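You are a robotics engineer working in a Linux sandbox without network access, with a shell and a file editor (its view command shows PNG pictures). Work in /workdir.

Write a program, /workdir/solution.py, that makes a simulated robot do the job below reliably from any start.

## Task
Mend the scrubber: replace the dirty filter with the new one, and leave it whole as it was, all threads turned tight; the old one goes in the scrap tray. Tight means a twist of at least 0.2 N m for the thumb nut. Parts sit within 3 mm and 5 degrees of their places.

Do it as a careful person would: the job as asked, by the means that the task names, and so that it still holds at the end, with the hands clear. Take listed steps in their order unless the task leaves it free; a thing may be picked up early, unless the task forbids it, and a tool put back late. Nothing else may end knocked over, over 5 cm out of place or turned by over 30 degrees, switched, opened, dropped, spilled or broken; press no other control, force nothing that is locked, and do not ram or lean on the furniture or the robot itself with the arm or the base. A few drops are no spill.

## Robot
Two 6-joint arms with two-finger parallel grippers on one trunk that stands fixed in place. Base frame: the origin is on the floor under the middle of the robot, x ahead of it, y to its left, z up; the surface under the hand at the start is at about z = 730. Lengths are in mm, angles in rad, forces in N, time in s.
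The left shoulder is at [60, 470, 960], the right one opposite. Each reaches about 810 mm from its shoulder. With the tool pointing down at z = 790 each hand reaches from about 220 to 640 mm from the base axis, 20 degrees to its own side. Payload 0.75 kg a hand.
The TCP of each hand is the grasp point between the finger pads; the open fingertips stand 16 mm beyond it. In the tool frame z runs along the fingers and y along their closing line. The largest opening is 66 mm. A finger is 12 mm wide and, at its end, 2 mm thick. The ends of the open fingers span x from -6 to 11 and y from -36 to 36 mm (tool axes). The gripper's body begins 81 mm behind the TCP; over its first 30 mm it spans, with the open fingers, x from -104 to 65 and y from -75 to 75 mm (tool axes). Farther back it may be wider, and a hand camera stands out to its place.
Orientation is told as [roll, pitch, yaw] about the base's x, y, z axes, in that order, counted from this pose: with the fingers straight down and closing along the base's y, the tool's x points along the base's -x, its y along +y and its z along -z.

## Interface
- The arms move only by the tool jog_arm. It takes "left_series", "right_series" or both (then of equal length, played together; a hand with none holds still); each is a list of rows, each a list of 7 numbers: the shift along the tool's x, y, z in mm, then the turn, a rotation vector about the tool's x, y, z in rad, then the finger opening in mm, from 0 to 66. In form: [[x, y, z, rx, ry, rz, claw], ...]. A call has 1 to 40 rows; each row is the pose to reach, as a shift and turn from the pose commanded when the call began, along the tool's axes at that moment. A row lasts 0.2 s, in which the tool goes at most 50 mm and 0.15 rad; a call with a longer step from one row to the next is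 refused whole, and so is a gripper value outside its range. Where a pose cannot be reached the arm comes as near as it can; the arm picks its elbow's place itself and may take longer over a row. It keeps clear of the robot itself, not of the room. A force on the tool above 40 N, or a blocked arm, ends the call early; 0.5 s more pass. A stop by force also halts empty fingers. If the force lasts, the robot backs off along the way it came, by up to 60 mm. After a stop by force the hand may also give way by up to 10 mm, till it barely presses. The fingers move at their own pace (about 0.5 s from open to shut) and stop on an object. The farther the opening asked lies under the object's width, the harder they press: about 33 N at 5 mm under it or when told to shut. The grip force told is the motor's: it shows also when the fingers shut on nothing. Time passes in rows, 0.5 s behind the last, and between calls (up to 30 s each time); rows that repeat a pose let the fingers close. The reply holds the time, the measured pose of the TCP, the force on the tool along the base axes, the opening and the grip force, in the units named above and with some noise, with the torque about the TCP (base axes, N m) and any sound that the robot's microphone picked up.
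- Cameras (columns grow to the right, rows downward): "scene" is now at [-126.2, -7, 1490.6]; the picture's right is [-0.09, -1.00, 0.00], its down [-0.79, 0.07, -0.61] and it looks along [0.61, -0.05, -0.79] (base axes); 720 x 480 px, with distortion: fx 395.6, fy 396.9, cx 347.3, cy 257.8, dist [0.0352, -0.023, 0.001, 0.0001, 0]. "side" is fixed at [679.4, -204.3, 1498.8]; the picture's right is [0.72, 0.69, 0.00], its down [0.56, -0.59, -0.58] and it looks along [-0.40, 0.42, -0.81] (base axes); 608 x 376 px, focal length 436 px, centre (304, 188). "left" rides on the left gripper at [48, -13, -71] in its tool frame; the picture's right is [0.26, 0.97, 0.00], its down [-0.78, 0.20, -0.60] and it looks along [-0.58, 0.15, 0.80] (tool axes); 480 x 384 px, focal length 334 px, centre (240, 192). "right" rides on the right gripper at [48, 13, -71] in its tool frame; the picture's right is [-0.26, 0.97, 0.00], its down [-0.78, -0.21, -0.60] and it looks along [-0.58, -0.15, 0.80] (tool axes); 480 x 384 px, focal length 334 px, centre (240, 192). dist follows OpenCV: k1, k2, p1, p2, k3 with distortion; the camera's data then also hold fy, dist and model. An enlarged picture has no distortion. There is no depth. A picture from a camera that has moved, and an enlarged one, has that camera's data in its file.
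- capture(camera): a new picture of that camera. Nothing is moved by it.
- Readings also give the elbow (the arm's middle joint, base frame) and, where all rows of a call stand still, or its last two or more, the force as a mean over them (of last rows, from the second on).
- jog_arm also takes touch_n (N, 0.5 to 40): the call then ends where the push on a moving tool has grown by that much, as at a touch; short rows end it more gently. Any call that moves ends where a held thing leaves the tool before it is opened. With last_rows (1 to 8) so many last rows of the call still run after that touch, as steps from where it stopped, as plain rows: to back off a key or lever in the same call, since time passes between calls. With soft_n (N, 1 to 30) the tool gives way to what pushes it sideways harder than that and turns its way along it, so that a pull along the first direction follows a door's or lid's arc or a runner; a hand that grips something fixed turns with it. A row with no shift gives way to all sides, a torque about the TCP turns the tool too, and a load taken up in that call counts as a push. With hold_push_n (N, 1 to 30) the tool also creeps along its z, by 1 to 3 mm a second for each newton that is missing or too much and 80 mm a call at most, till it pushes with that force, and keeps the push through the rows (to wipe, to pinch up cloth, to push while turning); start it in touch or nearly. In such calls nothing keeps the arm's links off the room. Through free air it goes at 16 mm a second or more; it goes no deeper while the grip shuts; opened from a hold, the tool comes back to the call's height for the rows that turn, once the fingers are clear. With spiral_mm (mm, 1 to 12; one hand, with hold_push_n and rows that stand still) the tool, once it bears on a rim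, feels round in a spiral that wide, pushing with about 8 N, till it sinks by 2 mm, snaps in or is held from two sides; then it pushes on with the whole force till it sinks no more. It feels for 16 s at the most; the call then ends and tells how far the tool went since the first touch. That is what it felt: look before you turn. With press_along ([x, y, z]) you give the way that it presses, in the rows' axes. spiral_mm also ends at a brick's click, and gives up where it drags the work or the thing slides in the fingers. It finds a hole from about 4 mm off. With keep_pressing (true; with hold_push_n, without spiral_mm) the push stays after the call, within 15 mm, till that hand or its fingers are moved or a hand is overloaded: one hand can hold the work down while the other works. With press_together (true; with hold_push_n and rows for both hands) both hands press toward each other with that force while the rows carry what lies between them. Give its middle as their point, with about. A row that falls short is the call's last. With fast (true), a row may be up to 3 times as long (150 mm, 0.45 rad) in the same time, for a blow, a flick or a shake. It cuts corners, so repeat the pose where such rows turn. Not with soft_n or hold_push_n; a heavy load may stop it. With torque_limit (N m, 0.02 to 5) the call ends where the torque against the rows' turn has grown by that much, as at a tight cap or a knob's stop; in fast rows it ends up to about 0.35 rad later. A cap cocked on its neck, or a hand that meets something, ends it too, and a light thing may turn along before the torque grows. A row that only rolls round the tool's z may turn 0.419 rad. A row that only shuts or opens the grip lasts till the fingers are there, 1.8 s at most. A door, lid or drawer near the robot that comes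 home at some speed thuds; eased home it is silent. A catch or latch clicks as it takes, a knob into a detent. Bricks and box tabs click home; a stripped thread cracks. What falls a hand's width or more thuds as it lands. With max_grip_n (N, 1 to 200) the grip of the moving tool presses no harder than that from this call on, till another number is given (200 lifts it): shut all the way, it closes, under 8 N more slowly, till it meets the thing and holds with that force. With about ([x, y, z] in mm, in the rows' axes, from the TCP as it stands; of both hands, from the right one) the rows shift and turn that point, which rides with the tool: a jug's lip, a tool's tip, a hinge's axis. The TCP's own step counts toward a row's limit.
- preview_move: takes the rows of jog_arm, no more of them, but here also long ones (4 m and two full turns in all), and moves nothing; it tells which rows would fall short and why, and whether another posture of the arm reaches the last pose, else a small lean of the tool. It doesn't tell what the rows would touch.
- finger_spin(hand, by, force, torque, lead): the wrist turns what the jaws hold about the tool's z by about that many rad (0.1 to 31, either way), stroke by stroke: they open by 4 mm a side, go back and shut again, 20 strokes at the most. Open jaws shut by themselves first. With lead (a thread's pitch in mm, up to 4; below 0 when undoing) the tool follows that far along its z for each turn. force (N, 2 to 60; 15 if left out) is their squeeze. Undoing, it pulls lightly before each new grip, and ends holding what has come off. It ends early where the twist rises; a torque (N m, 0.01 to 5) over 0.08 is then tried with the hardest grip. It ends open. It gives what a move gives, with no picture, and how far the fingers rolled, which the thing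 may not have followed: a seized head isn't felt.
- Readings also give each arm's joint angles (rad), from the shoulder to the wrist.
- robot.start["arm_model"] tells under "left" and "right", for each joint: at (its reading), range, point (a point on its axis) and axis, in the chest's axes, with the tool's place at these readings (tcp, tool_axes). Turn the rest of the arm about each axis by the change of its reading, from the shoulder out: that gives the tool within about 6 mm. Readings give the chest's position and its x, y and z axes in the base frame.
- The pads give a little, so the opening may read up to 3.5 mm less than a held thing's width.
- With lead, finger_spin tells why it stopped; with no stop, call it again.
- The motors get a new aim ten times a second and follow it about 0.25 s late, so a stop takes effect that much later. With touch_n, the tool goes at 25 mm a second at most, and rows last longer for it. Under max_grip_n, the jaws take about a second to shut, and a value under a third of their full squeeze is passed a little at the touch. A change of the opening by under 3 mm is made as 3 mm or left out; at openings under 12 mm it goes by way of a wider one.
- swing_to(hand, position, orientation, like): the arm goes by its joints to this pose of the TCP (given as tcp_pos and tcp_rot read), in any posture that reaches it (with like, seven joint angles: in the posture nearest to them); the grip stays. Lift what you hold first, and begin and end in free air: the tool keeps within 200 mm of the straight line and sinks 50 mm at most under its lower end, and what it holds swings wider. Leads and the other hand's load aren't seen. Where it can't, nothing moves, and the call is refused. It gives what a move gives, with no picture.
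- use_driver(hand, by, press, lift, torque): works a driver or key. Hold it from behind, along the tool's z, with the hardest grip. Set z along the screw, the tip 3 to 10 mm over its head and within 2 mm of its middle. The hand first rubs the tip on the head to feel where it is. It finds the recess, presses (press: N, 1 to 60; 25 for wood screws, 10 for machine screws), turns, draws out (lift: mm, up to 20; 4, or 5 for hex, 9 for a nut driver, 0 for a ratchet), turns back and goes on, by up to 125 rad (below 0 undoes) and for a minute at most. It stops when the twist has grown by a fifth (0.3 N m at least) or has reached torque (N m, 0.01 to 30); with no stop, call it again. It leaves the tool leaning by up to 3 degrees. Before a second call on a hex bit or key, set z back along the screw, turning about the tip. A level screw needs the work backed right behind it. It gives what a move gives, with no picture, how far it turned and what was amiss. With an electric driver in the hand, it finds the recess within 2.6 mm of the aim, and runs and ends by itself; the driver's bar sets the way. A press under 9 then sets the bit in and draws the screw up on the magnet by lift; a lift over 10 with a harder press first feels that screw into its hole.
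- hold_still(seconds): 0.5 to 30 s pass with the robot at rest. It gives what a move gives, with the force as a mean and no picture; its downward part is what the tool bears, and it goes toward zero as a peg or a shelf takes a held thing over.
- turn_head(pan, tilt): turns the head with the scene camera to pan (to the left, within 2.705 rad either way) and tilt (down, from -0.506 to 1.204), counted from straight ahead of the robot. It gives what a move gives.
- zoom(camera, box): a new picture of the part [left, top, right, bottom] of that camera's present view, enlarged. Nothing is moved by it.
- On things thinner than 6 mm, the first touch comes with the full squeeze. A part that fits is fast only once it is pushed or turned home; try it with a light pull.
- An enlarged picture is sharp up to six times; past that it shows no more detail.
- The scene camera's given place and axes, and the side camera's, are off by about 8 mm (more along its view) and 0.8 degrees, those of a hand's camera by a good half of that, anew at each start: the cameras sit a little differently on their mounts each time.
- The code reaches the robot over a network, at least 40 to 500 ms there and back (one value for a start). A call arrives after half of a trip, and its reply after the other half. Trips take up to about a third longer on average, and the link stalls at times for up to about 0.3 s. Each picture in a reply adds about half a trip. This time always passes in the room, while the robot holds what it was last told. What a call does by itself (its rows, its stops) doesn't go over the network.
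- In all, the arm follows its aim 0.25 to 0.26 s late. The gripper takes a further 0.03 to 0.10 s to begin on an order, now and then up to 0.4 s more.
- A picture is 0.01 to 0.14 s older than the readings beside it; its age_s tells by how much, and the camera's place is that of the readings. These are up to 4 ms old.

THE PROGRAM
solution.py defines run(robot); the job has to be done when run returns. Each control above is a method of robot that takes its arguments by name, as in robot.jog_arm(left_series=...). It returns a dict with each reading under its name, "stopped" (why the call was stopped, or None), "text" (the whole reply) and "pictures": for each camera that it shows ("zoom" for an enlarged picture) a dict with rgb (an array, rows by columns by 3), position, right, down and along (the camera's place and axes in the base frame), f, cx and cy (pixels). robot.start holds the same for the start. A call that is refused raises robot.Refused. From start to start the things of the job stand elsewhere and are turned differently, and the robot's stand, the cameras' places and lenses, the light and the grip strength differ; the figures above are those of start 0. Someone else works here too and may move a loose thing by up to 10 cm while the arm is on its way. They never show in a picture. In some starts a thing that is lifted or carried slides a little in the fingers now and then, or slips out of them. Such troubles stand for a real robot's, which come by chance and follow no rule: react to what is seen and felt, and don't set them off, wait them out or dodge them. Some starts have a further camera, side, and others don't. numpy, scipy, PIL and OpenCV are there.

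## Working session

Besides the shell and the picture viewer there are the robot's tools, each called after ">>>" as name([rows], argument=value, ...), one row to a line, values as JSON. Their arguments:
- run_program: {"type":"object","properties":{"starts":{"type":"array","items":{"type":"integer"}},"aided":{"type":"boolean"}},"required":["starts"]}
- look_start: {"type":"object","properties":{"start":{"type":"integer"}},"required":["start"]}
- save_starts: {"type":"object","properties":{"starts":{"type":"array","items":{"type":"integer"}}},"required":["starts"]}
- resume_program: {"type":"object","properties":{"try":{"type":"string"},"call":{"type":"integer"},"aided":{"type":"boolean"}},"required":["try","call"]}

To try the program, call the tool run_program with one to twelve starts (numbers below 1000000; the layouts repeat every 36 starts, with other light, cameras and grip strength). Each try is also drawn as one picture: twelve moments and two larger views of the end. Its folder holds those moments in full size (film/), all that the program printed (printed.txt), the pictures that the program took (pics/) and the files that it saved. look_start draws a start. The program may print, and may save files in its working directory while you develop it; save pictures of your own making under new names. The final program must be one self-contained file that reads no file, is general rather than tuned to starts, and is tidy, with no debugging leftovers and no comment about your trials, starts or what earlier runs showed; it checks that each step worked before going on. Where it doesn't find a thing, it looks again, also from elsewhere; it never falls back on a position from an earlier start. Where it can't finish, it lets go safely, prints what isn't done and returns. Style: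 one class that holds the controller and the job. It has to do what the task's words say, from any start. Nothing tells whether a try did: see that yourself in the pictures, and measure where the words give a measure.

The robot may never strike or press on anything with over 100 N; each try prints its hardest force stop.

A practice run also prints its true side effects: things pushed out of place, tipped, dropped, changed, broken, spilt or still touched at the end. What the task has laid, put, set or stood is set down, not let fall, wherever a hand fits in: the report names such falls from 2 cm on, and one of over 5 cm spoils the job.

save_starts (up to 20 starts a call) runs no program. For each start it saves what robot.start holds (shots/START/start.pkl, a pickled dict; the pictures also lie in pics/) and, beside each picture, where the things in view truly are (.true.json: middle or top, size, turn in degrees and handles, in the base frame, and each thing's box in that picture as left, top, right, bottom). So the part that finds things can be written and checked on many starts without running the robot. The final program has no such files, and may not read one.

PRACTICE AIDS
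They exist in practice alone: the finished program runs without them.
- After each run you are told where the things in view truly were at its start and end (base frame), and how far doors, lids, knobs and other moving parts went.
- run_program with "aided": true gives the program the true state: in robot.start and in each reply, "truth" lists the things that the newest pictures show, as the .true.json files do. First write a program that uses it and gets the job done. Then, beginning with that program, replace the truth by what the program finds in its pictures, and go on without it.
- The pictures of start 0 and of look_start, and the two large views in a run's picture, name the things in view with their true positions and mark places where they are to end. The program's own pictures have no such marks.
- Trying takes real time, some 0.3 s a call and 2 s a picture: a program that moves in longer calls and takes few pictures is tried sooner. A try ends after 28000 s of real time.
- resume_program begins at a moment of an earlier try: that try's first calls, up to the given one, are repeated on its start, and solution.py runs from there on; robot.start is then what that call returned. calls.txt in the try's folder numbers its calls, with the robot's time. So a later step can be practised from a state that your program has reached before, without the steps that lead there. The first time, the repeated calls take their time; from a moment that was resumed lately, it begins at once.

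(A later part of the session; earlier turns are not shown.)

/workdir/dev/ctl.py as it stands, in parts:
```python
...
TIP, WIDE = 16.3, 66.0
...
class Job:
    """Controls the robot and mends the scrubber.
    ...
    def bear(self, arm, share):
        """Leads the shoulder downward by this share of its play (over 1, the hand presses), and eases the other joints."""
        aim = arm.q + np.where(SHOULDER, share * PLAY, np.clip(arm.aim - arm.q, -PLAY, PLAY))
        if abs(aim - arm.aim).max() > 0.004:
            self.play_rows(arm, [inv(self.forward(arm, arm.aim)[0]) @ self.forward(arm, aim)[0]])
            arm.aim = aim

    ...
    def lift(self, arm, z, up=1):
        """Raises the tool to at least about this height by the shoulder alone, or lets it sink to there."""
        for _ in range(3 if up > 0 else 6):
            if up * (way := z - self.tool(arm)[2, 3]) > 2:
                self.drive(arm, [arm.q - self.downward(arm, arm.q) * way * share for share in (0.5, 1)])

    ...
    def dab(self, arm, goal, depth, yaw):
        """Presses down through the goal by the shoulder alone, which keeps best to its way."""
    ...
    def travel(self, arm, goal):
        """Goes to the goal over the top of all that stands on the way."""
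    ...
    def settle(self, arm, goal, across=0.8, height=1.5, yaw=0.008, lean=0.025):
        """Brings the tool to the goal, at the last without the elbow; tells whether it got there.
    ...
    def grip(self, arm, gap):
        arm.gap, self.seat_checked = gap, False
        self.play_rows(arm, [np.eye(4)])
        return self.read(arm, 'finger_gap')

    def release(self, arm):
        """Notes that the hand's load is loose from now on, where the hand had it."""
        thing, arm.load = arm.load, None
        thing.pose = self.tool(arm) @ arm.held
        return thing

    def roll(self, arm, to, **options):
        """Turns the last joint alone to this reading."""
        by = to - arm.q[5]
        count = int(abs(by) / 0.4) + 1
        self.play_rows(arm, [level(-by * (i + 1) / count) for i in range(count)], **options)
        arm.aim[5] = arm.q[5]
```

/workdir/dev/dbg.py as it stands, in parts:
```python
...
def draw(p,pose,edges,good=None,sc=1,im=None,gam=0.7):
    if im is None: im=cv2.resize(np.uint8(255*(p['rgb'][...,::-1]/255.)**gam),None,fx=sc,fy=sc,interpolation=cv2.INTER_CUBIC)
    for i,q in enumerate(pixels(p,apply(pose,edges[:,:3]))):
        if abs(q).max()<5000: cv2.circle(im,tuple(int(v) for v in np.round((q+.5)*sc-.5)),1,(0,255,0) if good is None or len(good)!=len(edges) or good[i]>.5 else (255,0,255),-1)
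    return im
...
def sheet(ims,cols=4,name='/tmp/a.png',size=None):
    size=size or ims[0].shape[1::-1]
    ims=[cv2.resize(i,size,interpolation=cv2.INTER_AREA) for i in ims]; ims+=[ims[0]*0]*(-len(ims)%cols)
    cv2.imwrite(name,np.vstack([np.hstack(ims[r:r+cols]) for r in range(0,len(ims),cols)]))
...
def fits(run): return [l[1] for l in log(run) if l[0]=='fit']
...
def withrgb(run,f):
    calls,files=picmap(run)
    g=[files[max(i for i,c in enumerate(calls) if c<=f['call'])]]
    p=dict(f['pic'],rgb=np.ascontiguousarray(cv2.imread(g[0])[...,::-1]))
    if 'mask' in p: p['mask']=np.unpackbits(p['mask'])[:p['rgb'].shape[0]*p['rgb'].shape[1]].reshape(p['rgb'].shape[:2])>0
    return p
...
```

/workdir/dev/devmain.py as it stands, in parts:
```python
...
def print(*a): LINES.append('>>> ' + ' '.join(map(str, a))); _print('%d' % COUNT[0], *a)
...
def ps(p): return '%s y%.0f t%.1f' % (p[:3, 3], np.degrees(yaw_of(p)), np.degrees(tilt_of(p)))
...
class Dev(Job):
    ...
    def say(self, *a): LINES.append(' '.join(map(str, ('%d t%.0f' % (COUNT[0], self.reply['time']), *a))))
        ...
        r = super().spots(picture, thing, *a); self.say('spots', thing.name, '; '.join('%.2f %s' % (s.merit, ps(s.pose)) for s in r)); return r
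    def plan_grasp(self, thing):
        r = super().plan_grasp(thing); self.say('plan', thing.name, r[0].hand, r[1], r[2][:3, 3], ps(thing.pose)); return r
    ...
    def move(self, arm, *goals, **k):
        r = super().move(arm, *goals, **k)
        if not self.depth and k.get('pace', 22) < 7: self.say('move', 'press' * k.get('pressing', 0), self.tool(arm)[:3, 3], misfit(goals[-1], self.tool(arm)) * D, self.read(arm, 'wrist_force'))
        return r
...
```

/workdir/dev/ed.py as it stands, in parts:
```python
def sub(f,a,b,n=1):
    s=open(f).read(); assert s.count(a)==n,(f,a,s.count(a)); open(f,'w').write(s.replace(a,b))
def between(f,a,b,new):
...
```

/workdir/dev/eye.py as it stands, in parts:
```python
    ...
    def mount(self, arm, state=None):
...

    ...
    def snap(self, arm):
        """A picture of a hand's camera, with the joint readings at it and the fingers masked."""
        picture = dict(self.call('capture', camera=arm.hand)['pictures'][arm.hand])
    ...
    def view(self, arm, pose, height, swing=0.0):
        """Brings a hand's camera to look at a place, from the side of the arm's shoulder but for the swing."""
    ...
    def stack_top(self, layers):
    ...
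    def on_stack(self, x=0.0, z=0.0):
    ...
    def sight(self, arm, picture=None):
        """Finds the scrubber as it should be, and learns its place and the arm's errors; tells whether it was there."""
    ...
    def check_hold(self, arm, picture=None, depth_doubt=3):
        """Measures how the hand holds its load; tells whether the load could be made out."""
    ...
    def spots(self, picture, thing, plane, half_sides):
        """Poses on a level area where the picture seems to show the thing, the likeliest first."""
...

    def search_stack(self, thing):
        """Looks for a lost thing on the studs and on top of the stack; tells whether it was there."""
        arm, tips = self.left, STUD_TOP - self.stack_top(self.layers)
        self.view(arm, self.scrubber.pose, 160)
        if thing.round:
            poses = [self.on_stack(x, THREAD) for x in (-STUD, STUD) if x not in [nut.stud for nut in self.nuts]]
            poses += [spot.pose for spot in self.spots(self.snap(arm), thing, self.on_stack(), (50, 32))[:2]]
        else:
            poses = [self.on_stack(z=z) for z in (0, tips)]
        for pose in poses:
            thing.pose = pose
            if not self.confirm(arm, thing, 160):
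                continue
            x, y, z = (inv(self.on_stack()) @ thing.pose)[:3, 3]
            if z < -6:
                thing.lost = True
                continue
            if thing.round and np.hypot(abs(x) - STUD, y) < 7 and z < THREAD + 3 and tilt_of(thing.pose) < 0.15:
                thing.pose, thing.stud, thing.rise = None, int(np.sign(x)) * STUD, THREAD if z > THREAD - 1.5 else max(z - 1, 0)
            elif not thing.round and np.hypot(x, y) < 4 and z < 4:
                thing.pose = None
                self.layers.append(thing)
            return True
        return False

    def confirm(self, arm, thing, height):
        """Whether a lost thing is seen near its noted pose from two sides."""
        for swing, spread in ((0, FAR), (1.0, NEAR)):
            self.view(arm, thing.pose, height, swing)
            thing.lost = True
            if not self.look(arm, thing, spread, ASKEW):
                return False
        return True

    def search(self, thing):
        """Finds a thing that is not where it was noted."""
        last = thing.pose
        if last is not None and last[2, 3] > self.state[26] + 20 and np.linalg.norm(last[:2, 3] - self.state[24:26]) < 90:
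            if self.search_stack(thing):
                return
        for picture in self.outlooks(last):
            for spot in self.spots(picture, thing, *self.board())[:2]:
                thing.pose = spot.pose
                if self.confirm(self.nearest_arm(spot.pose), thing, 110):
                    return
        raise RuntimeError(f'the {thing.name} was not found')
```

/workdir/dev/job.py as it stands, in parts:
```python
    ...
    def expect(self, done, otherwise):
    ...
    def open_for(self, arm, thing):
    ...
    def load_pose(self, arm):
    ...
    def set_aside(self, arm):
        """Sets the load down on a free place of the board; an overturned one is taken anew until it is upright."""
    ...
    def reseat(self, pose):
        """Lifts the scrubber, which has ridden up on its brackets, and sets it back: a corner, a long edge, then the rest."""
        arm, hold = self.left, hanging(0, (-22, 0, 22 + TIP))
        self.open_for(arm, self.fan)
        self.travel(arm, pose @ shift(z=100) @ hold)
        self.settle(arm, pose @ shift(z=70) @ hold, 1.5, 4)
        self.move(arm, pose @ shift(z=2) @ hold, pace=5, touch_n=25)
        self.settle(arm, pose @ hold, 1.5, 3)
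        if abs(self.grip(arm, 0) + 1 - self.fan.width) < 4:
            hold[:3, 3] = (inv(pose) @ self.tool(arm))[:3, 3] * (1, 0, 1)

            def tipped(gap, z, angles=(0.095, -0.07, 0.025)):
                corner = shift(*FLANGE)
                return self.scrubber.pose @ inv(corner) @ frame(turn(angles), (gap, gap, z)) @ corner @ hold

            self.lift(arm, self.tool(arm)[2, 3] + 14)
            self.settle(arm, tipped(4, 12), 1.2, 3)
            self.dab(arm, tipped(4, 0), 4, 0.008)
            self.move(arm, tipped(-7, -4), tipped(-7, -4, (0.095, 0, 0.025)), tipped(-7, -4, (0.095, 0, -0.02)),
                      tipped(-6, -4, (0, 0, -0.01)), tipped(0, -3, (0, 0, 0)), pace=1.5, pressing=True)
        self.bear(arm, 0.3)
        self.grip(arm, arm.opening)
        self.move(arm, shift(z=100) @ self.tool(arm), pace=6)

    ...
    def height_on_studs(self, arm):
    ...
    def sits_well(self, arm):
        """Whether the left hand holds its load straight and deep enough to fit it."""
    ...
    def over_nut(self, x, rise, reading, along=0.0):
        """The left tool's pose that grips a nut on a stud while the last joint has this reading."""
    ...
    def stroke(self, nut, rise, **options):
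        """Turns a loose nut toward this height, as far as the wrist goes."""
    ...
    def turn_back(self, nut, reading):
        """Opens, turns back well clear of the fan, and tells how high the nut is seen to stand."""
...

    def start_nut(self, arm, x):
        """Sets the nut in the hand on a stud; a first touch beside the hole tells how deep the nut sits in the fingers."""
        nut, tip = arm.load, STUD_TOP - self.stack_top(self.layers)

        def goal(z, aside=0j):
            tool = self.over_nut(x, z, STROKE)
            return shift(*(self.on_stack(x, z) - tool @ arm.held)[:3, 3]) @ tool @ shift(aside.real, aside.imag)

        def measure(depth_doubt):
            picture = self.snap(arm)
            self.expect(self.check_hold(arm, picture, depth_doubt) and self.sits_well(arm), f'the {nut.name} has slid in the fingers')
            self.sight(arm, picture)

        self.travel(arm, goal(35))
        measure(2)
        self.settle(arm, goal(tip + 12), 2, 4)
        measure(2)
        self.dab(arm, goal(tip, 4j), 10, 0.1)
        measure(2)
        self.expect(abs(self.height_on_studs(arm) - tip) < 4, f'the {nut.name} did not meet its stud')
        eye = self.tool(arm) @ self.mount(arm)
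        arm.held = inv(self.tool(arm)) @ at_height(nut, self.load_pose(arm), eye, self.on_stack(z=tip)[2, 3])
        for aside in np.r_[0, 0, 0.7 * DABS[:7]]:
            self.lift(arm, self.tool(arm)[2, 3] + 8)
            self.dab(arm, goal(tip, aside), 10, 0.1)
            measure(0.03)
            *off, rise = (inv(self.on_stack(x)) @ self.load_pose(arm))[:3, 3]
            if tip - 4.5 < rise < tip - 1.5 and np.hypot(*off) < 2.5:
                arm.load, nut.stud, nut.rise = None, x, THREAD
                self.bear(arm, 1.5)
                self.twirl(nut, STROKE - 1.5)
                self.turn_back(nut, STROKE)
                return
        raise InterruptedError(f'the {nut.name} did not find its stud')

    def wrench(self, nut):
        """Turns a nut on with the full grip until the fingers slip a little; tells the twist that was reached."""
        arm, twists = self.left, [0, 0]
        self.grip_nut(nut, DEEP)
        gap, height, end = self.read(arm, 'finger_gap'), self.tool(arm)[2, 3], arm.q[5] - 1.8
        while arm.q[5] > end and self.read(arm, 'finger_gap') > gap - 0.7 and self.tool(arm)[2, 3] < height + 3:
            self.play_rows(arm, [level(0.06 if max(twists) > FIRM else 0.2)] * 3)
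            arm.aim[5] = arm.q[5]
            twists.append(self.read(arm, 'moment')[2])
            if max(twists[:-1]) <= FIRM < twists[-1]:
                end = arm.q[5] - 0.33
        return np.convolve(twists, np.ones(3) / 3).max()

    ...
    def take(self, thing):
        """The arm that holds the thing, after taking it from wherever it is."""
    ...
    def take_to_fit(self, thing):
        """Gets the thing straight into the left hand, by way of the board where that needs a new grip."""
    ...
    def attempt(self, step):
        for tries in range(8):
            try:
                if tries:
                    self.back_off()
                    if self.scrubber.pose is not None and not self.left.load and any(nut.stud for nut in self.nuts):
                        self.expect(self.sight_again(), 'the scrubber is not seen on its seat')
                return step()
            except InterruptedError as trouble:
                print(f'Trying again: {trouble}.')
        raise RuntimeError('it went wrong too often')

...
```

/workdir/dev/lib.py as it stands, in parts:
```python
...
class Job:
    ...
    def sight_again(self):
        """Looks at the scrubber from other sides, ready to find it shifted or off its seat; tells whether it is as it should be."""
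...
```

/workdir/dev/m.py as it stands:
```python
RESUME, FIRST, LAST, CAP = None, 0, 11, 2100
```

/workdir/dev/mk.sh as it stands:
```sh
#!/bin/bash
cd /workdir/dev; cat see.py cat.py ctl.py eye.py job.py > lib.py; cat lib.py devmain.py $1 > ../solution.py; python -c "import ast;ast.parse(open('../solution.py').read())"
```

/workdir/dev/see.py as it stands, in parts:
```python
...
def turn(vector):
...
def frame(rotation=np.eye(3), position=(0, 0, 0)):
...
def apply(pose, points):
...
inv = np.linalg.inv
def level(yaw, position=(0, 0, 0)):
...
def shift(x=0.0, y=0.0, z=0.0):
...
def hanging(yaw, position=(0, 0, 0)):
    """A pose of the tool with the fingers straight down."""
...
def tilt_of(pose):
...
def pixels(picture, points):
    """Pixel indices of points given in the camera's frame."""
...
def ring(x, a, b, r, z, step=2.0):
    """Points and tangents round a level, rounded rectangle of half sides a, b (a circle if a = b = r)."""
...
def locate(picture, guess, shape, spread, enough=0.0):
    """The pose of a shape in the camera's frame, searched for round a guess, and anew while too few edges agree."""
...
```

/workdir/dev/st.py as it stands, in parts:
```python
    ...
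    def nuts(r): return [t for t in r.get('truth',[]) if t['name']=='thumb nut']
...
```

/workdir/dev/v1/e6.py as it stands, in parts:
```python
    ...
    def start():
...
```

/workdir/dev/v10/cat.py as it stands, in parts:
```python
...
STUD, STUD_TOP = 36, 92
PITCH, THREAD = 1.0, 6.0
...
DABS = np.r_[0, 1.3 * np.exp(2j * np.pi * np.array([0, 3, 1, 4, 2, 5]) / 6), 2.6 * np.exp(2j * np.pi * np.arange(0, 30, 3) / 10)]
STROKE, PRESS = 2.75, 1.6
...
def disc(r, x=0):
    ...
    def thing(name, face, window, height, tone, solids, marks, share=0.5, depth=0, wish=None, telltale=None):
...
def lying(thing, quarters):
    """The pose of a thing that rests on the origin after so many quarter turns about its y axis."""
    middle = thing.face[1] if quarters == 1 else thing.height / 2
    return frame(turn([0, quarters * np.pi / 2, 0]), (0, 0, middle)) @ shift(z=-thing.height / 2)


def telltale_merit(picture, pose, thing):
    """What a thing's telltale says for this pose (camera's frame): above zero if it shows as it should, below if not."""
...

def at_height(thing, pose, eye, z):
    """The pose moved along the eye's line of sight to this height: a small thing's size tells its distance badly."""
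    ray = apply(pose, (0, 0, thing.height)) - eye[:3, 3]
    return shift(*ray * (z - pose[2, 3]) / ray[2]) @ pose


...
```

```bash
cd /workdir/dev; python - <<'E'
from ed import *
between('eye.py','    def search_stack(self, thing):','    def confirm(self','''    def search_studs(self, part):
        """Looks for a lost layer on the studs and on their tips; tells whether it was there."""
        for rise in (0, STUD_TOP - self.stack_top(self.layers)):
            part.pose = self.on_stack(z=rise)
            if self.confirm(self.left, part, 160):
                x, y, z = (inv(self.on_stack()) @ part.pose)[:3, 3]
                if np.hypot(x, y) < 4 and abs(z + 1) < 5:
                    part.pose = None
                    self.layers.append(part)
                if z > -6:
                    return True
        part.lost = True
        return False

    def search_fan(self, nut):
        """Looks from three sides for a lost nut on the fan: on a stud, flat or leaning; tells whether it was there."""
        pictures, places = [], []
        for swing in (0, 1.2, -1.2):
            self.view(self.left, self.scrubber.pose, 150, swing)
            pictures.append(self.snap(self.left))
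            for spot in self.spots(pictures[-1], nut, self.on_stack(), (50, 32))[:1 + (not swing)]:
                if all(np.linalg.norm((spot.pose - place)[:2, 3]) > 6 for place in places):
                    places.append(spot.pose)
        guesses = [self.on_stack(x, THREAD) for x in (-STUD, STUD) if x not in [other.stud for other in self.nuts]]
        guesses += [place @ level(yaw) @ lying(nut, quarters) for place in places for quarters in np.linspace(0, 2, 7)
                    for yaw in np.arange(0, 6.2 if quarters % 2 else 0.1, np.pi / 6)]
        merit, pose = max((agreement(pictures, nut, guess) for guess in guesses), key=lambda entry: entry[0])
        x, y, z = (inv(self.on_stack()) @ pose)[:3, 3]
        if merit < 0.5 or z < -6:
            return False
        nut.pose, nut.lost = pose @ level(np.arctan2(-pose[2, 1], -pose[2, 0])), False
        if np.hypot(abs(x) - STUD, y) < 3 and z < THREAD + 1.5 and tilt_of(pose) < 0.15:
            nut.pose, nut.stud, nut.rise = None, int(np.sign(x)) * STUD, THREAD if z > THREAD - 1.5 else max(z - 1, 0)
        return True

''')
sub('eye.py',"            if self.search_stack(thing):","            if self.search_fan(thing) if thing.round else self.search_studs(thing):")
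sub('cat.py','''    middle = thing.face[1] if quarters == 1 else thing.height / 2
    return frame(turn([0, quarters * np.pi / 2, 0]), (0, 0, middle)) @ shift(z=-thing.height / 2)
''','''    angle = quarters * np.pi / 2
    middle = thing.face[1] * np.sin(angle) + thing.height / 2 * np.cos(angle) ** 2
    return frame(turn([0, angle, 0]), (0, 0, middle)) @ shift(z=-thing.height / 2)
''')
sub('cat.py','''def at_height(''','''def agreement(pictures, nut, pose):
    """How well pictures from several sides agree on a nut near this pose, and the pose they agree on."""
    merits, spread = [], (4, 5, 4, 0.2, 0.2, 0.001)
    for picture in pictures:
        fit = locate(picture, inv(picture['eye']) @ pose, nut.shape, spread)
        pose, spread = picture['eye'] @ fit.pose, (2, 2, 2, 0.06, 0.06, 0.001)
        merits.append(fit.share + telltale_merit(picture, fit.pose, nut))
        if np.mean(merits) < 0.4:
            break
    return (np.mean(merits) + np.min(merits)) / 2, pose


def at_height(''')
between('job.py','    def start_nut(self','    def wrench(self','''    def start_nut(self, arm, x):
        """Sets the nut in the hand on a stud and gives it its first turn.

        A touch beside the hole tells how deep the nut sits in the fingers. A nut that does not sink is turned back before
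        it is lifted, for its thread may have caught all the same.
        """
        nut, tip = arm.load, STUD_TOP - self.stack_top(self.layers)

        def goal(z, aside=0j):
            tool = self.over_nut(x, z, STROKE - 1.1)
            return shift(*(self.on_stack(x, z) - tool @ arm.held)[:3, 3]) @ tool @ shift(aside.real, aside.imag)

        def measure(depth_doubt):
            picture = self.snap(arm)
            self.expect(self.check_hold(arm, picture, depth_doubt) and self.sits_well(arm), f'the {nut.name} has slid in the fingers')
            self.expect(self.sight(arm, picture), 'the scrubber has shifted')

        def sunk(by):
            measure(0.03)
            *off, rise = (inv(self.on_stack(x)) @ self.load_pose(arm))[:3, 3]
            return by < tip - rise < 6 and np.hypot(*off) < 2.8

        self.travel(arm, goal(35))
        measure(2)
        self.settle(arm, goal(tip + 12), 2, 4)
        measure(2)
        self.dab(arm, goal(tip, 4j), 10, 0.1)
        measure(2)
        self.expect(abs(self.height_on_studs(arm) - tip) < 4, f'the {nut.name} did not meet its stud')
        eye = self.tool(arm) @ self.mount(arm)
        arm.held = inv(self.tool(arm)) @ at_height(nut, self.load_pose(arm), eye, self.on_stack(z=tip)[2, 3])
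        for aside in np.r_[0, 0, 0.7 * DABS[:5]]:
            self.lift(arm, self.tool(arm)[2, 3] + 8)
            self.dab(arm, goal(tip, aside), 10, 0.1)
            try:
                if sunk(0.6):
                    self.bear(arm, 1.5)
                    self.roll(arm, -STROKE)
                    if sunk(1.7):
                        arm.load, nut.stud, nut.rise = None, x, THREAD - 0.7
                        self.turn_back(nut, STROKE)
                        return
            finally:
                if arm.load:
                    self.roll(arm, STROKE)
        raise InterruptedError(f'the {nut.name} did not find its stud')

''')
sub('job.py',"if self.scrubber.pose is not None and not self.left.load and any(nut.stud for nut in self.nuts):","if self.scrubber.pose is not None and self.fan in self.layers:")
sub('job.py',"""        arm, hold = self.left, hanging(0, (-22, 0, 22 + TIP))
""","""        arm, hold = self.left, hanging(0, (-22, 0, 22 + TIP))
        if arm.load:
            self.set_aside(arm)
""")
E
./mk.sh m.py
cat > t25.py <<'E'
from dbg import *
import time,sys,lib,copy
def test(run,ck,ids,mode):
    F=fits(run)
    c,d=pickle.load(open(glob.glob('../runs/%s/ck_%s*.pkl'%(run,ck))[-1],'rb'))
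    j=Job.__new__(Job); vars(j).update(d)
    pics=[withrgb(run,F[i]) for i in ids]
    for p in pics: p['eye']=j.eye(j.left,p['q'],j.state)
    j.view=lambda *a:None; j.snap=lambda a:pics.pop(0)
    nut=j.nuts[0]
    if mode=='none': nut=copy.copy(nut); nut.stud=None
    if mode=='stud': nut.stud=None
    R=[]
    def ag(*a):
        r=agreement(*a); R.append(r); return r
    lib.agreement=ag
    t=time.time(); r=j.search_fan(nut)
    R.sort(key=lambda r:-r[0])
    print(run,mode,r,'%.0fs'%(time.time()-t),len(R),nut.stud,nut.rise,None if nut.pose is None else nut.pose[2,:3],' | '.join('%.2f %s t%.0f'%(m,np.round((inv(j.on_stack())@P@shift(z=6.5))[:3,3]),np.degrees(tilt_of(P))) for m,P in R[:4]),flush=True)
def survey(run):
    F=fits(run); return [i for i,f in enumerate(F) if 'q' in f['pic']][:3]
if sys.argv[1]=='a':
    test('033_start169','1_143',[50,54,58],'lost'); test('033_start169','1_143',[54,58,40],'lost')
for s in sys.argv[2:]:
    run='033_start'+s
    for mode in ('none','stud'): test(run,'1_',survey(run),mode)
E
(python t25.py a 166 167 168 > /tmp/o1 2>&1 &  python t25.py b 170 172 173 174 > /tmp/o2 2>&1; wait); cat /tmp/o1 /tmp/o2
```

```text
033_start169 lost True 27s 125 36 0.9894167054536638 None 0.70 [34. -1.  8.] t2 | 0.68 [34. -1.  8.] t2 | 0.68 [34. -1.  9.] t2 | 0.67 [34. -1. 10.] t3
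033_start169 lost True 13s 63 None 6.0 [-0.86  0.    0.52] 0.64 [-30.  -2.  11.] t59 | 0.64 [-30.  -3.  12.] t59 | 0.63 [-30.  -2.  11.] t58 | 0.63 [-30.  -2.  12.] t59
033_start166 none True 29s 124 36 0 None 0.68 [36. -0.  6.] t1 | 0.66 [35. -0.  7.] t1 | 0.65 [35. -0.  7.] t1 | 0.59 [37. -1.  6.] t1
033_start166 stud True 12s 63 -36 0 None 0.64 [-37.   0.   7.] t3 | 0.64 [-37.   0.   7.] t3 | 0.64 [-36.  -0.   6.] t3 | 0.64 [-36.  -0.   7.] t3
033_start167 none True 27s 124 36 0 None 0.56 [36. -0.  7.] t2 | 0.44 [2. 5. 6.] t36 | 0.42 [-1. -1.  7.] t27 | 0.41 [-4.  6.  7.] t31
033_start167 stud True 11s 63 -36 0 None 0.66 [-36.  -0.   6.] t4 | 0.65 [-36.  -0.   6.] t1 | 0.65 [-36.  -0.   6.] t4 | 0.65 [-36.  -0.   6.] t3
033_start168 none True 29s 124 36 0 None 0.71 [36. -0.  6.] t1 | 0.46 [34.  0.  8.] t9 | 0.46 [-6. -0.  5.] t45 | 0.45 [-1. -0.  6.] t20
033_start168 stud True 13s 63 -36 0 None 0.67 [-36.  -0.   6.] t2 | 0.67 [-36.  -0.   7.] t1 | 0.67 [-36.  -0.   6.] t1 | 0.67 [-36.  -0.   7.] t0
033_start170 none True 27s 124 36 0 None 0.57 [35.  0.  7.] t2 | 0.53 [36.  0.  7.] t2 | 0.49 [ 0.  0. 13.] t139 | 0.47 [-0. -0. 14.] t141
033_start170 stud True 12s 63 -36 0 None 0.68 [-36.   0.   7.] t2 | 0.67 [-36.   0.   7.] t3 | 0.67 [-36.   0.   7.] t2 | 0.66 [-36.  -0.   6.] t2
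033_start172 none True 39s 186 -36 0 None 0.59 [-36.  -1.   6.] t3 | 0.58 [-36.  -1.   6.] t3 | 0.57 [-36.  -0.   6.] t3 | 0.57 [-36.  -1.   5.] t3
033_start172 stud True 12s 63 -36 0 None 0.61 [-36.  -1.   6.] t2 | 0.61 [-36.  -1.   6.] t3 | 0.61 [-36.  -0.   6.] t2 | 0.60 [-36.  -1.   6.] t3
033_start173 none True 26s 124 36 0 None 0.72 [36. -1.  6.] t1 | 0.70 [36. -1.  6.] t1 | 0.65 [36. -0.  7.] t1 | 0.62 [36. -0.  6.] t1
033_start173 stud True 12s 63 -36 0 None 0.67 [-36.   0.   6.] t2 | 0.66 [-36.  -1.   6.] t3 | 0.66 [-36.  -0.   7.] t2 | 0.66 [-36.  -0.   7.] t3
033_start174 none True 42s 186 36 0 None 0.66 [36. -0.  7.] t1 | 0.66 [36. -0.  6.] t1 | 0.66 [36. -0.  6.] t1 | 0.66 [36. -0.  6.] t1
033_start174 stud True 14s 63 -36 0.12579784825209117 None 0.64 [-36.   0.   8.] t3 | 0.64 [-36.   0.   8.] t3 | 0.63 [-36.   0.   7.] t2 | 0.63 [-36.   0.   7.] t4
```

```bash
cd /workdir/dev; python - <<'E'
from ed import *
sub('cat.py','''        merits.append(fit.share + telltale_merit(picture, fit.pose, nut))
''','''        uv = pixels(picture, apply(fit.pose, ring(*disc(8), 8.5)[:, None, :3])).astype(np.float32)
        _, green, blue = np.median(cv2.remap(picture['rgb'], uv, None, cv2.INTER_LINEAR), (0, 1))
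        grey = green < min(1.6 * blue + 8, 238)
        merits.append(fit.share + telltale_merit(picture, fit.pose, nut) - 0.2 * grey)
''')
sub('eye.py','''        merit, pose = max((agreement(pictures, nut, guess) for guess in guesses), key=lambda entry: entry[0])
        x, y, z = (inv(self.on_stack()) @ pose)[:3, 3]
        if merit < 0.5 or z < -6:
            return False
''','''        for merit, pose in sorted((agreement(pictures, nut, guess) for guess in guesses), key=lambda entry: -entry[0]):
            x, y, z = (inv(self.on_stack()) @ pose)[:3, 3]
            if merit > 0.48 and z > -6 and all(np.hypot(x - other.stud, y) > 15 for other in self.nuts if other.stud):
                break
        else:
            return False
''')
sub('t25.py',"for m,P in R[:4])","for m,P in [(m,P) for m,P in R if all(np.hypot(*((inv(j.on_stack())@P)[:2,3]-(x,0)))>15 for x in taken)][:4])")
sub('t25.py',"    R=[]\n","    R=[]; taken=[n.stud for n in j.nuts if n.stud]\n")
E
./mk.sh m.py;(python t25.py a 166 167 168 > /tmp/o1 2>&1 &  python t25.py b 170 172 173 174 > /tmp/o2 2>&1; wait); cat /tmp/o1 /tmp/o2
```

```text
033_start169 lost True 26s 125 None 6.0 [-0.88  0.    0.47] 0.65 [13. 15.  9.] t62 | 0.64 [-31.  -2.  12.] t59 | 0.62 [-31.  -2.  12.] t59 | 0.61 [12. 14. 11.] t62
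033_start169 lost True 13s 63 None 6.0 [-0.86  0.    0.52] 0.64 [-30.  -2.  11.] t59 | 0.64 [-30.  -3.  12.] t59 | 0.63 [-30.  -2.  11.] t58 | 0.63 [-30.  -2.  12.] t59
033_start166 none False 20s 124 None 0.0 None 0.40 [ 7. -1. 14.] t156 | 0.39 [14. 13. 12.] t105 | 0.39 [ 8. -1. 15.] t156 | 0.39 [22. 28. 15.] t111
033_start166 stud True 12s 63 -36 0 None 0.64 [-37.   0.   7.] t3 | 0.64 [-37.   0.   7.] t3 | 0.64 [-36.  -0.   6.] t3 | 0.64 [-36.  -0.   7.] t3
033_start167 none False 20s 124 None 0.0 None 0.39 [11. -5. 19.] t163 | 0.39 [13. 16. 18.] t106 | 0.37 [23. 30. 14.] t106 | 0.36 [13. 17. 17.] t109
033_start167 stud True 10s 63 -36 0 None 0.66 [-36.  -0.   6.] t4 | 0.65 [-36.  -0.   6.] t1 | 0.65 [-36.  -0.   6.] t4 | 0.65 [-36.  -0.   6.] t3
033_start168 none False 20s 124 None 0.0 None 0.40 [11. 16. 15.] t75 | 0.40 [13. 10. 18.] t97 | 0.39 [ 8. -4. 22.] t122 | 0.39 [24. -3. 15.] t83
033_start168 stud True 13s 63 -36 0 None 0.67 [-36.  -0.   6.] t2 | 0.67 [-36.  -0.   7.] t1 | 0.67 [-36.  -0.   6.] t1 | 0.67 [-36.  -0.   7.] t0
033_start170 none False 20s 124 None 0.0 None 0.40 [15. 15. 14.] t89 | 0.40 [23. -1. 13.] t103 | 0.40 [ 8. -1. 21.] t131 | 0.39 [15. 17. 15.] t109
033_start170 stud True 12s 63 -36 0 None 0.68 [-36.   0.   7.] t2 | 0.67 [-36.   0.   7.] t3 | 0.67 [-36.   0.   7.] t2 | 0.66 [-36.  -0.   6.] t2
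033_start172 none False 27s 186 None 0.0 None 0.40 [-29. -27.  16.] t130 | 0.39 [12. -5. 17.] t179 | 0.39 [ 7. -5. 14.] t136 | 0.39 [ 8. -1. 11.] t136
033_start172 stud True 12s 63 -36 0 None 0.61 [-36.  -1.   6.] t2 | 0.61 [-36.  -1.   6.] t3 | 0.61 [-36.  -0.   6.] t2 | 0.60 [-36.  -1.   6.] t3
033_start173 none False 21s 124 None 0.0 None 0.39 [24.  5. 11.] t103 | 0.39 [ 4. -2. 12.] t143 | 0.38 [12. 15. 18.] t84 | 0.38 [25. 15. 11.] t95
033_start173 stud True 11s 63 -36 0 None 0.67 [-36.   0.   6.] t2 | 0.66 [-36.  -1.   6.] t3 | 0.66 [-36.  -0.   7.] t2 | 0.66 [-36.  -0.   7.] t3
033_start174 none False 33s 186 None 0.0 None 0.39 [11. -7. 15.] t155 | 0.39 [22. 29. 14.] t106 | 0.39 [12. -7. 16.] t158 | 0.39 [-22.  13.  11.] t79
033_start174 stud True 13s 63 -36 0.12579784825209117 None 0.64 [-36.   0.   8.] t3 | 0.64 [-36.   0.   8.] t3 | 0.63 [-36.   0.   7.] t2 | 0.63 [-36.   0.   7.] t4
```

```bash
cd /workdir/dev; cat > t26.py <<'E'
from dbg import *
run='033_start169'
F=fits(run)
c,d=pickle.load(open('../runs/%s/ck_1_143.pkl'%run,'rb'))
j=Job.__new__(Job); vars(j).update(d); nut=j.nuts[0]
pics=[withrgb(run,F[i]) for i in (50,54,58)]
R=[]
for p in pics:
  for spot in j.spots(p,nut,j.on_stack(),(50,32))[:2]:
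    print(spot.merit,(inv(j.on_stack())@spot.pose)[:3,3])
spot=j.spots(pics[0],nut,j.on_stack(),(50,32))[1]
for q in (2/3,1):
  for yaw in np.arange(0,6.2,np.pi/6): R.append(agreement(pics,nut,spot.pose@level(yaw)@lying(nut,q)))
m,P=max(R,key=lambda r:r[0]); ims=[]
for p in pics:
    f=locate(p,inv(p['eye'])@P,nut.shape,(2,2,2,.06,.06,.001)); print(f.share, (f.pose[:3,2]@f.pose[:3,3])/np.linalg.norm(f.pose[:3,3]),len(f.edges))
    im=draw(p,f.pose,f.edges,f.good,4); c=(pixels(p,apply(f.pose,[0,0,8]))*4).astype(int); h=240
    ims.append(cv2.copyMakeBorder(im,h,h,h,h,0)[c[1]:c[1]+2*h,c[0]:c[0]+2*h].copy())
sheet(ims,3)
E
python t26.py
```

```text
0.1859204677474589 [-30.52  -2.92  -0.35]
0.07286204542440272 [23.86  7.47 -0.05]
0.10353611323029874 [-29.17  -0.93   0.23]
0.05799823558128086 [-29.17  -0.56  -0.13]
0.09266791973573221 [-29.67  -0.62  -0.35]
0.06605860355245441 [25.82  9.04 -0.21]
0.5414249663770994 -0.05846407059636477 63
0.5121663216318244 -0.027535911002526683 60
0.714455379673076 -0.08452050914520076 95
```

View /tmp/a.png

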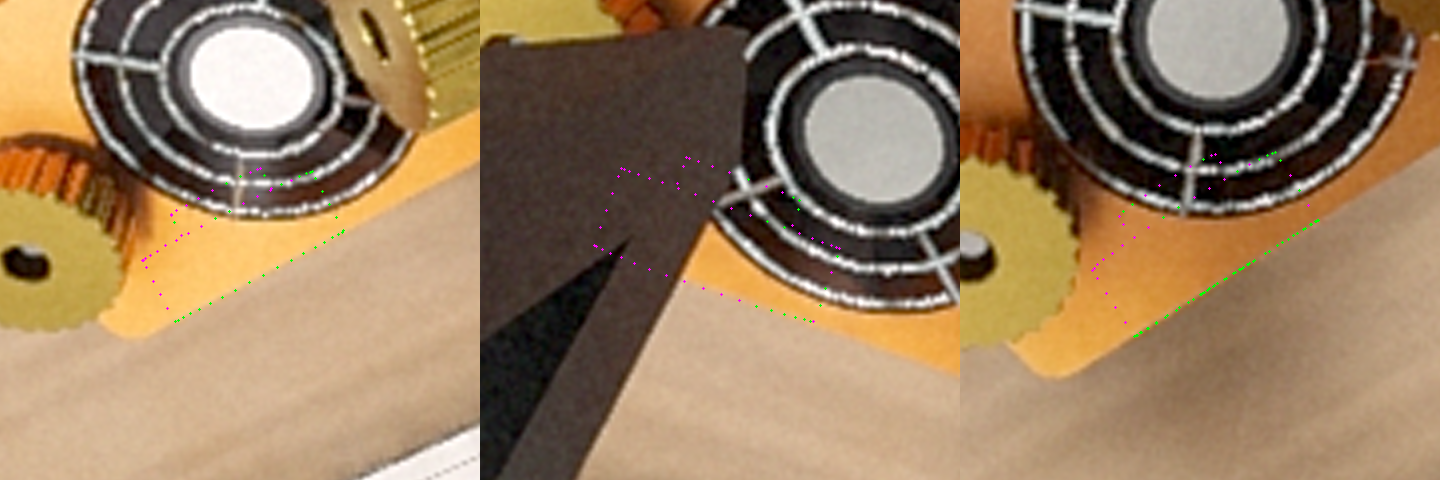

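```bash
cd /workdir/dev; python - <<'E'
from ed import *
between('cat.py','def agreement(','def at_height(','''def agreement(pictures, nut, pose):
    """How well pictures from several sides agree on a nut near this pose, and the pose they agree on.

    A nut that is seen edge-on fits any straight edge, so such a view counts for little, as does one that shows no brass.
    """
    merits, spread = [], (4, 5, 4, 0.2, 0.2, 0.001)
    for picture in pictures:
        fit = locate(picture, inv(picture['eye']) @ pose, nut.shape, spread)
        pose, spread = picture['eye'] @ fit.pose, (2, 2, 2, 0.06, 0.06, 0.001)
        uv = pixels(picture, apply(fit.pose, ring(*disc(8), 8.5)[:, None, :3])).astype(np.float32)
        _, green, blue = np.median(cv2.remap(picture['rgb'], uv, None, cv2.INTER_LINEAR), (0, 1))
        edge_on = abs(fit.pose[:3, 2] @ fit.pose[:3, 3]) < 0.17 * np.linalg.norm(fit.pose[:3, 3])
        merit = min(fit.share + telltale_merit(picture, fit.pose, nut), 0.42 if edge_on else 1)
        merits.append(merit - 0.2 * (green < min(1.6 * blue + 8, 238)))
        if np.mean(merits) < 0.4:
            break
    return (np.mean(merits) + np.min(merits)) / 2, pose


''')
sub('devmain.py',"    def plan_grasp(self, thing):","""    def search_fan(self, nut):
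        global locate
        keep, locate = locate, _locate
        try: r = super().search_fan(nut)
        finally: locate = keep
        self.say('search_fan', r, nut.stud, nut.rise, '' if nut.pose is None else ps(nut.pose @ shift(z=6.5))); return r
    def reseat(self, pose):
        self.say('RESEAT', ps(pose)); super().reseat(pose); self.say('RESEATED')
    def plan_grasp(self, thing):""")
E
./mk.sh m.py; python t25.py a
cat > x2.py <<'E'
RESUME, FIRST, LAST, CAP = None, 0, 99, 760
def x_steps(self):
    left,right=self.nuts; key=int(sum(self.robot.start['left_tcp_pos'])*10)
    rng=np.random.default_rng(key); done=set()
    def once(name,f):
        def g():
            if name not in done: done.add(name); f()
        return g
    def unseat():
        arm,hold=self.left,hanging(0,(0,0,30+TIP)); pose=self.scrubber.pose
        self.open_for(arm,self.fan); self.travel(arm,pose@shift(z=100)@hold); self.settle(arm,pose@shift(z=70)@hold,1.5,4)
        self.move(arm,pose@shift(z=2)@hold,pace=5,touch_n=25); self.grip(arm,0); t=self.tool(arm)
        a=rng.uniform(0,6.3); r=rng.uniform(7,15); off=level(rng.uniform(-.12,.12),(r*np.cos(a),r*np.sin(a),0))
        goal=pose@off@inv(pose)@t
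        self.move(arm,shift(z=20)@t,shift(z=20)@goal,pace=4); self.move(arm,shift(z=5)@goal,pace=4); self.bear(arm,0.5); self.grip(arm,arm.opening); self.move(arm,shift(z=100)@self.tool(arm),pace=6)
        self.say('UNSEATED')
    def again(): self.expect(self.sight_again(),'not again')
    def drop():
        arm=self.take(left); a=rng.uniform(-1.9,1.9); r=rng.uniform(4,8)
        tool=self.over_nut(-STUD,16,0); goal=shift(*(self.on_stack(-STUD+r*np.cos(a),16)@shift(y=r*np.sin(a))-tool@arm.held)[:3,3])@tool
        self.travel(arm,shift(z=10)@goal); self.settle(arm,goal,1.5,2.5)
        self.release(arm).lost=True; self.grip(arm,40); self.say('DROPPED'); self.move(arm,shift(z=40)@self.tool(arm),pace=6)
    S=[('find',self.prepare)]
    if key%3==0:
        for k in range(5): S+=[('unseat',once(k,unseat)),('again',again)]
    else:
        S+=[('drop',once('d1',drop)),('take',lambda:self.take(left))]
        S+=[('drop',once('d2',drop)),('take',lambda:self.take(left))]
        S+=[('start',lambda:self.start_nut(self.take_to_fit(left),-STUD) if not left.stud else None),('stroke',lambda:(self.stroke(left,4),self.turn_back(left,STROKE)))]
    return S
Job.steps=x_steps
E
./mk.sh x2.py; python - <<'E'
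import pickle
print([(s,int(sum(pickle.load(open(f'/workdir/shots/{s}/start.pkl','rb'))['left_tcp_pos'])*10)%3) for s in range(36)])
E
```

```text
033_start169 lost True 24s 125 None 6.0 [-0.86 -0.    0.52] 0.64 [-31.  -2.  12.] t59 | 0.62 [-31.  -2.  12.] t59 | 0.44 [-28.  -2.  13.] t32 | 0.42 [13. 15.  9.] t62
033_start169 lost True 13s 63 None 6.0 [-0.86  0.    0.52] 0.64 [-30.  -2.  11.] t59 | 0.64 [-30.  -3.  12.] t59 | 0.63 [-30.  -2.  11.] t58 | 0.63 [-30.  -2.  12.] t59
[(0, 2), (1, 1), (2, 2), (3, 2), (4, 2), (5, 1), (6, 0), (7, 1), (8, 0), (9, 1), (10, 0), (11, 0), (12, 1), (13, 1), (14, 0), (15, 0), (16, 1), (17, 0), (18, 1), (19, 1), (20, 2), (21, 2), (22, 1), (23, 1), (24, 2), (25, 2), (26, 2), (27, 1), (28, 1), (29, 1), (30, 2), (31, 0), (32, 1), (33, 0), (34, 1), (35, 2)]
```

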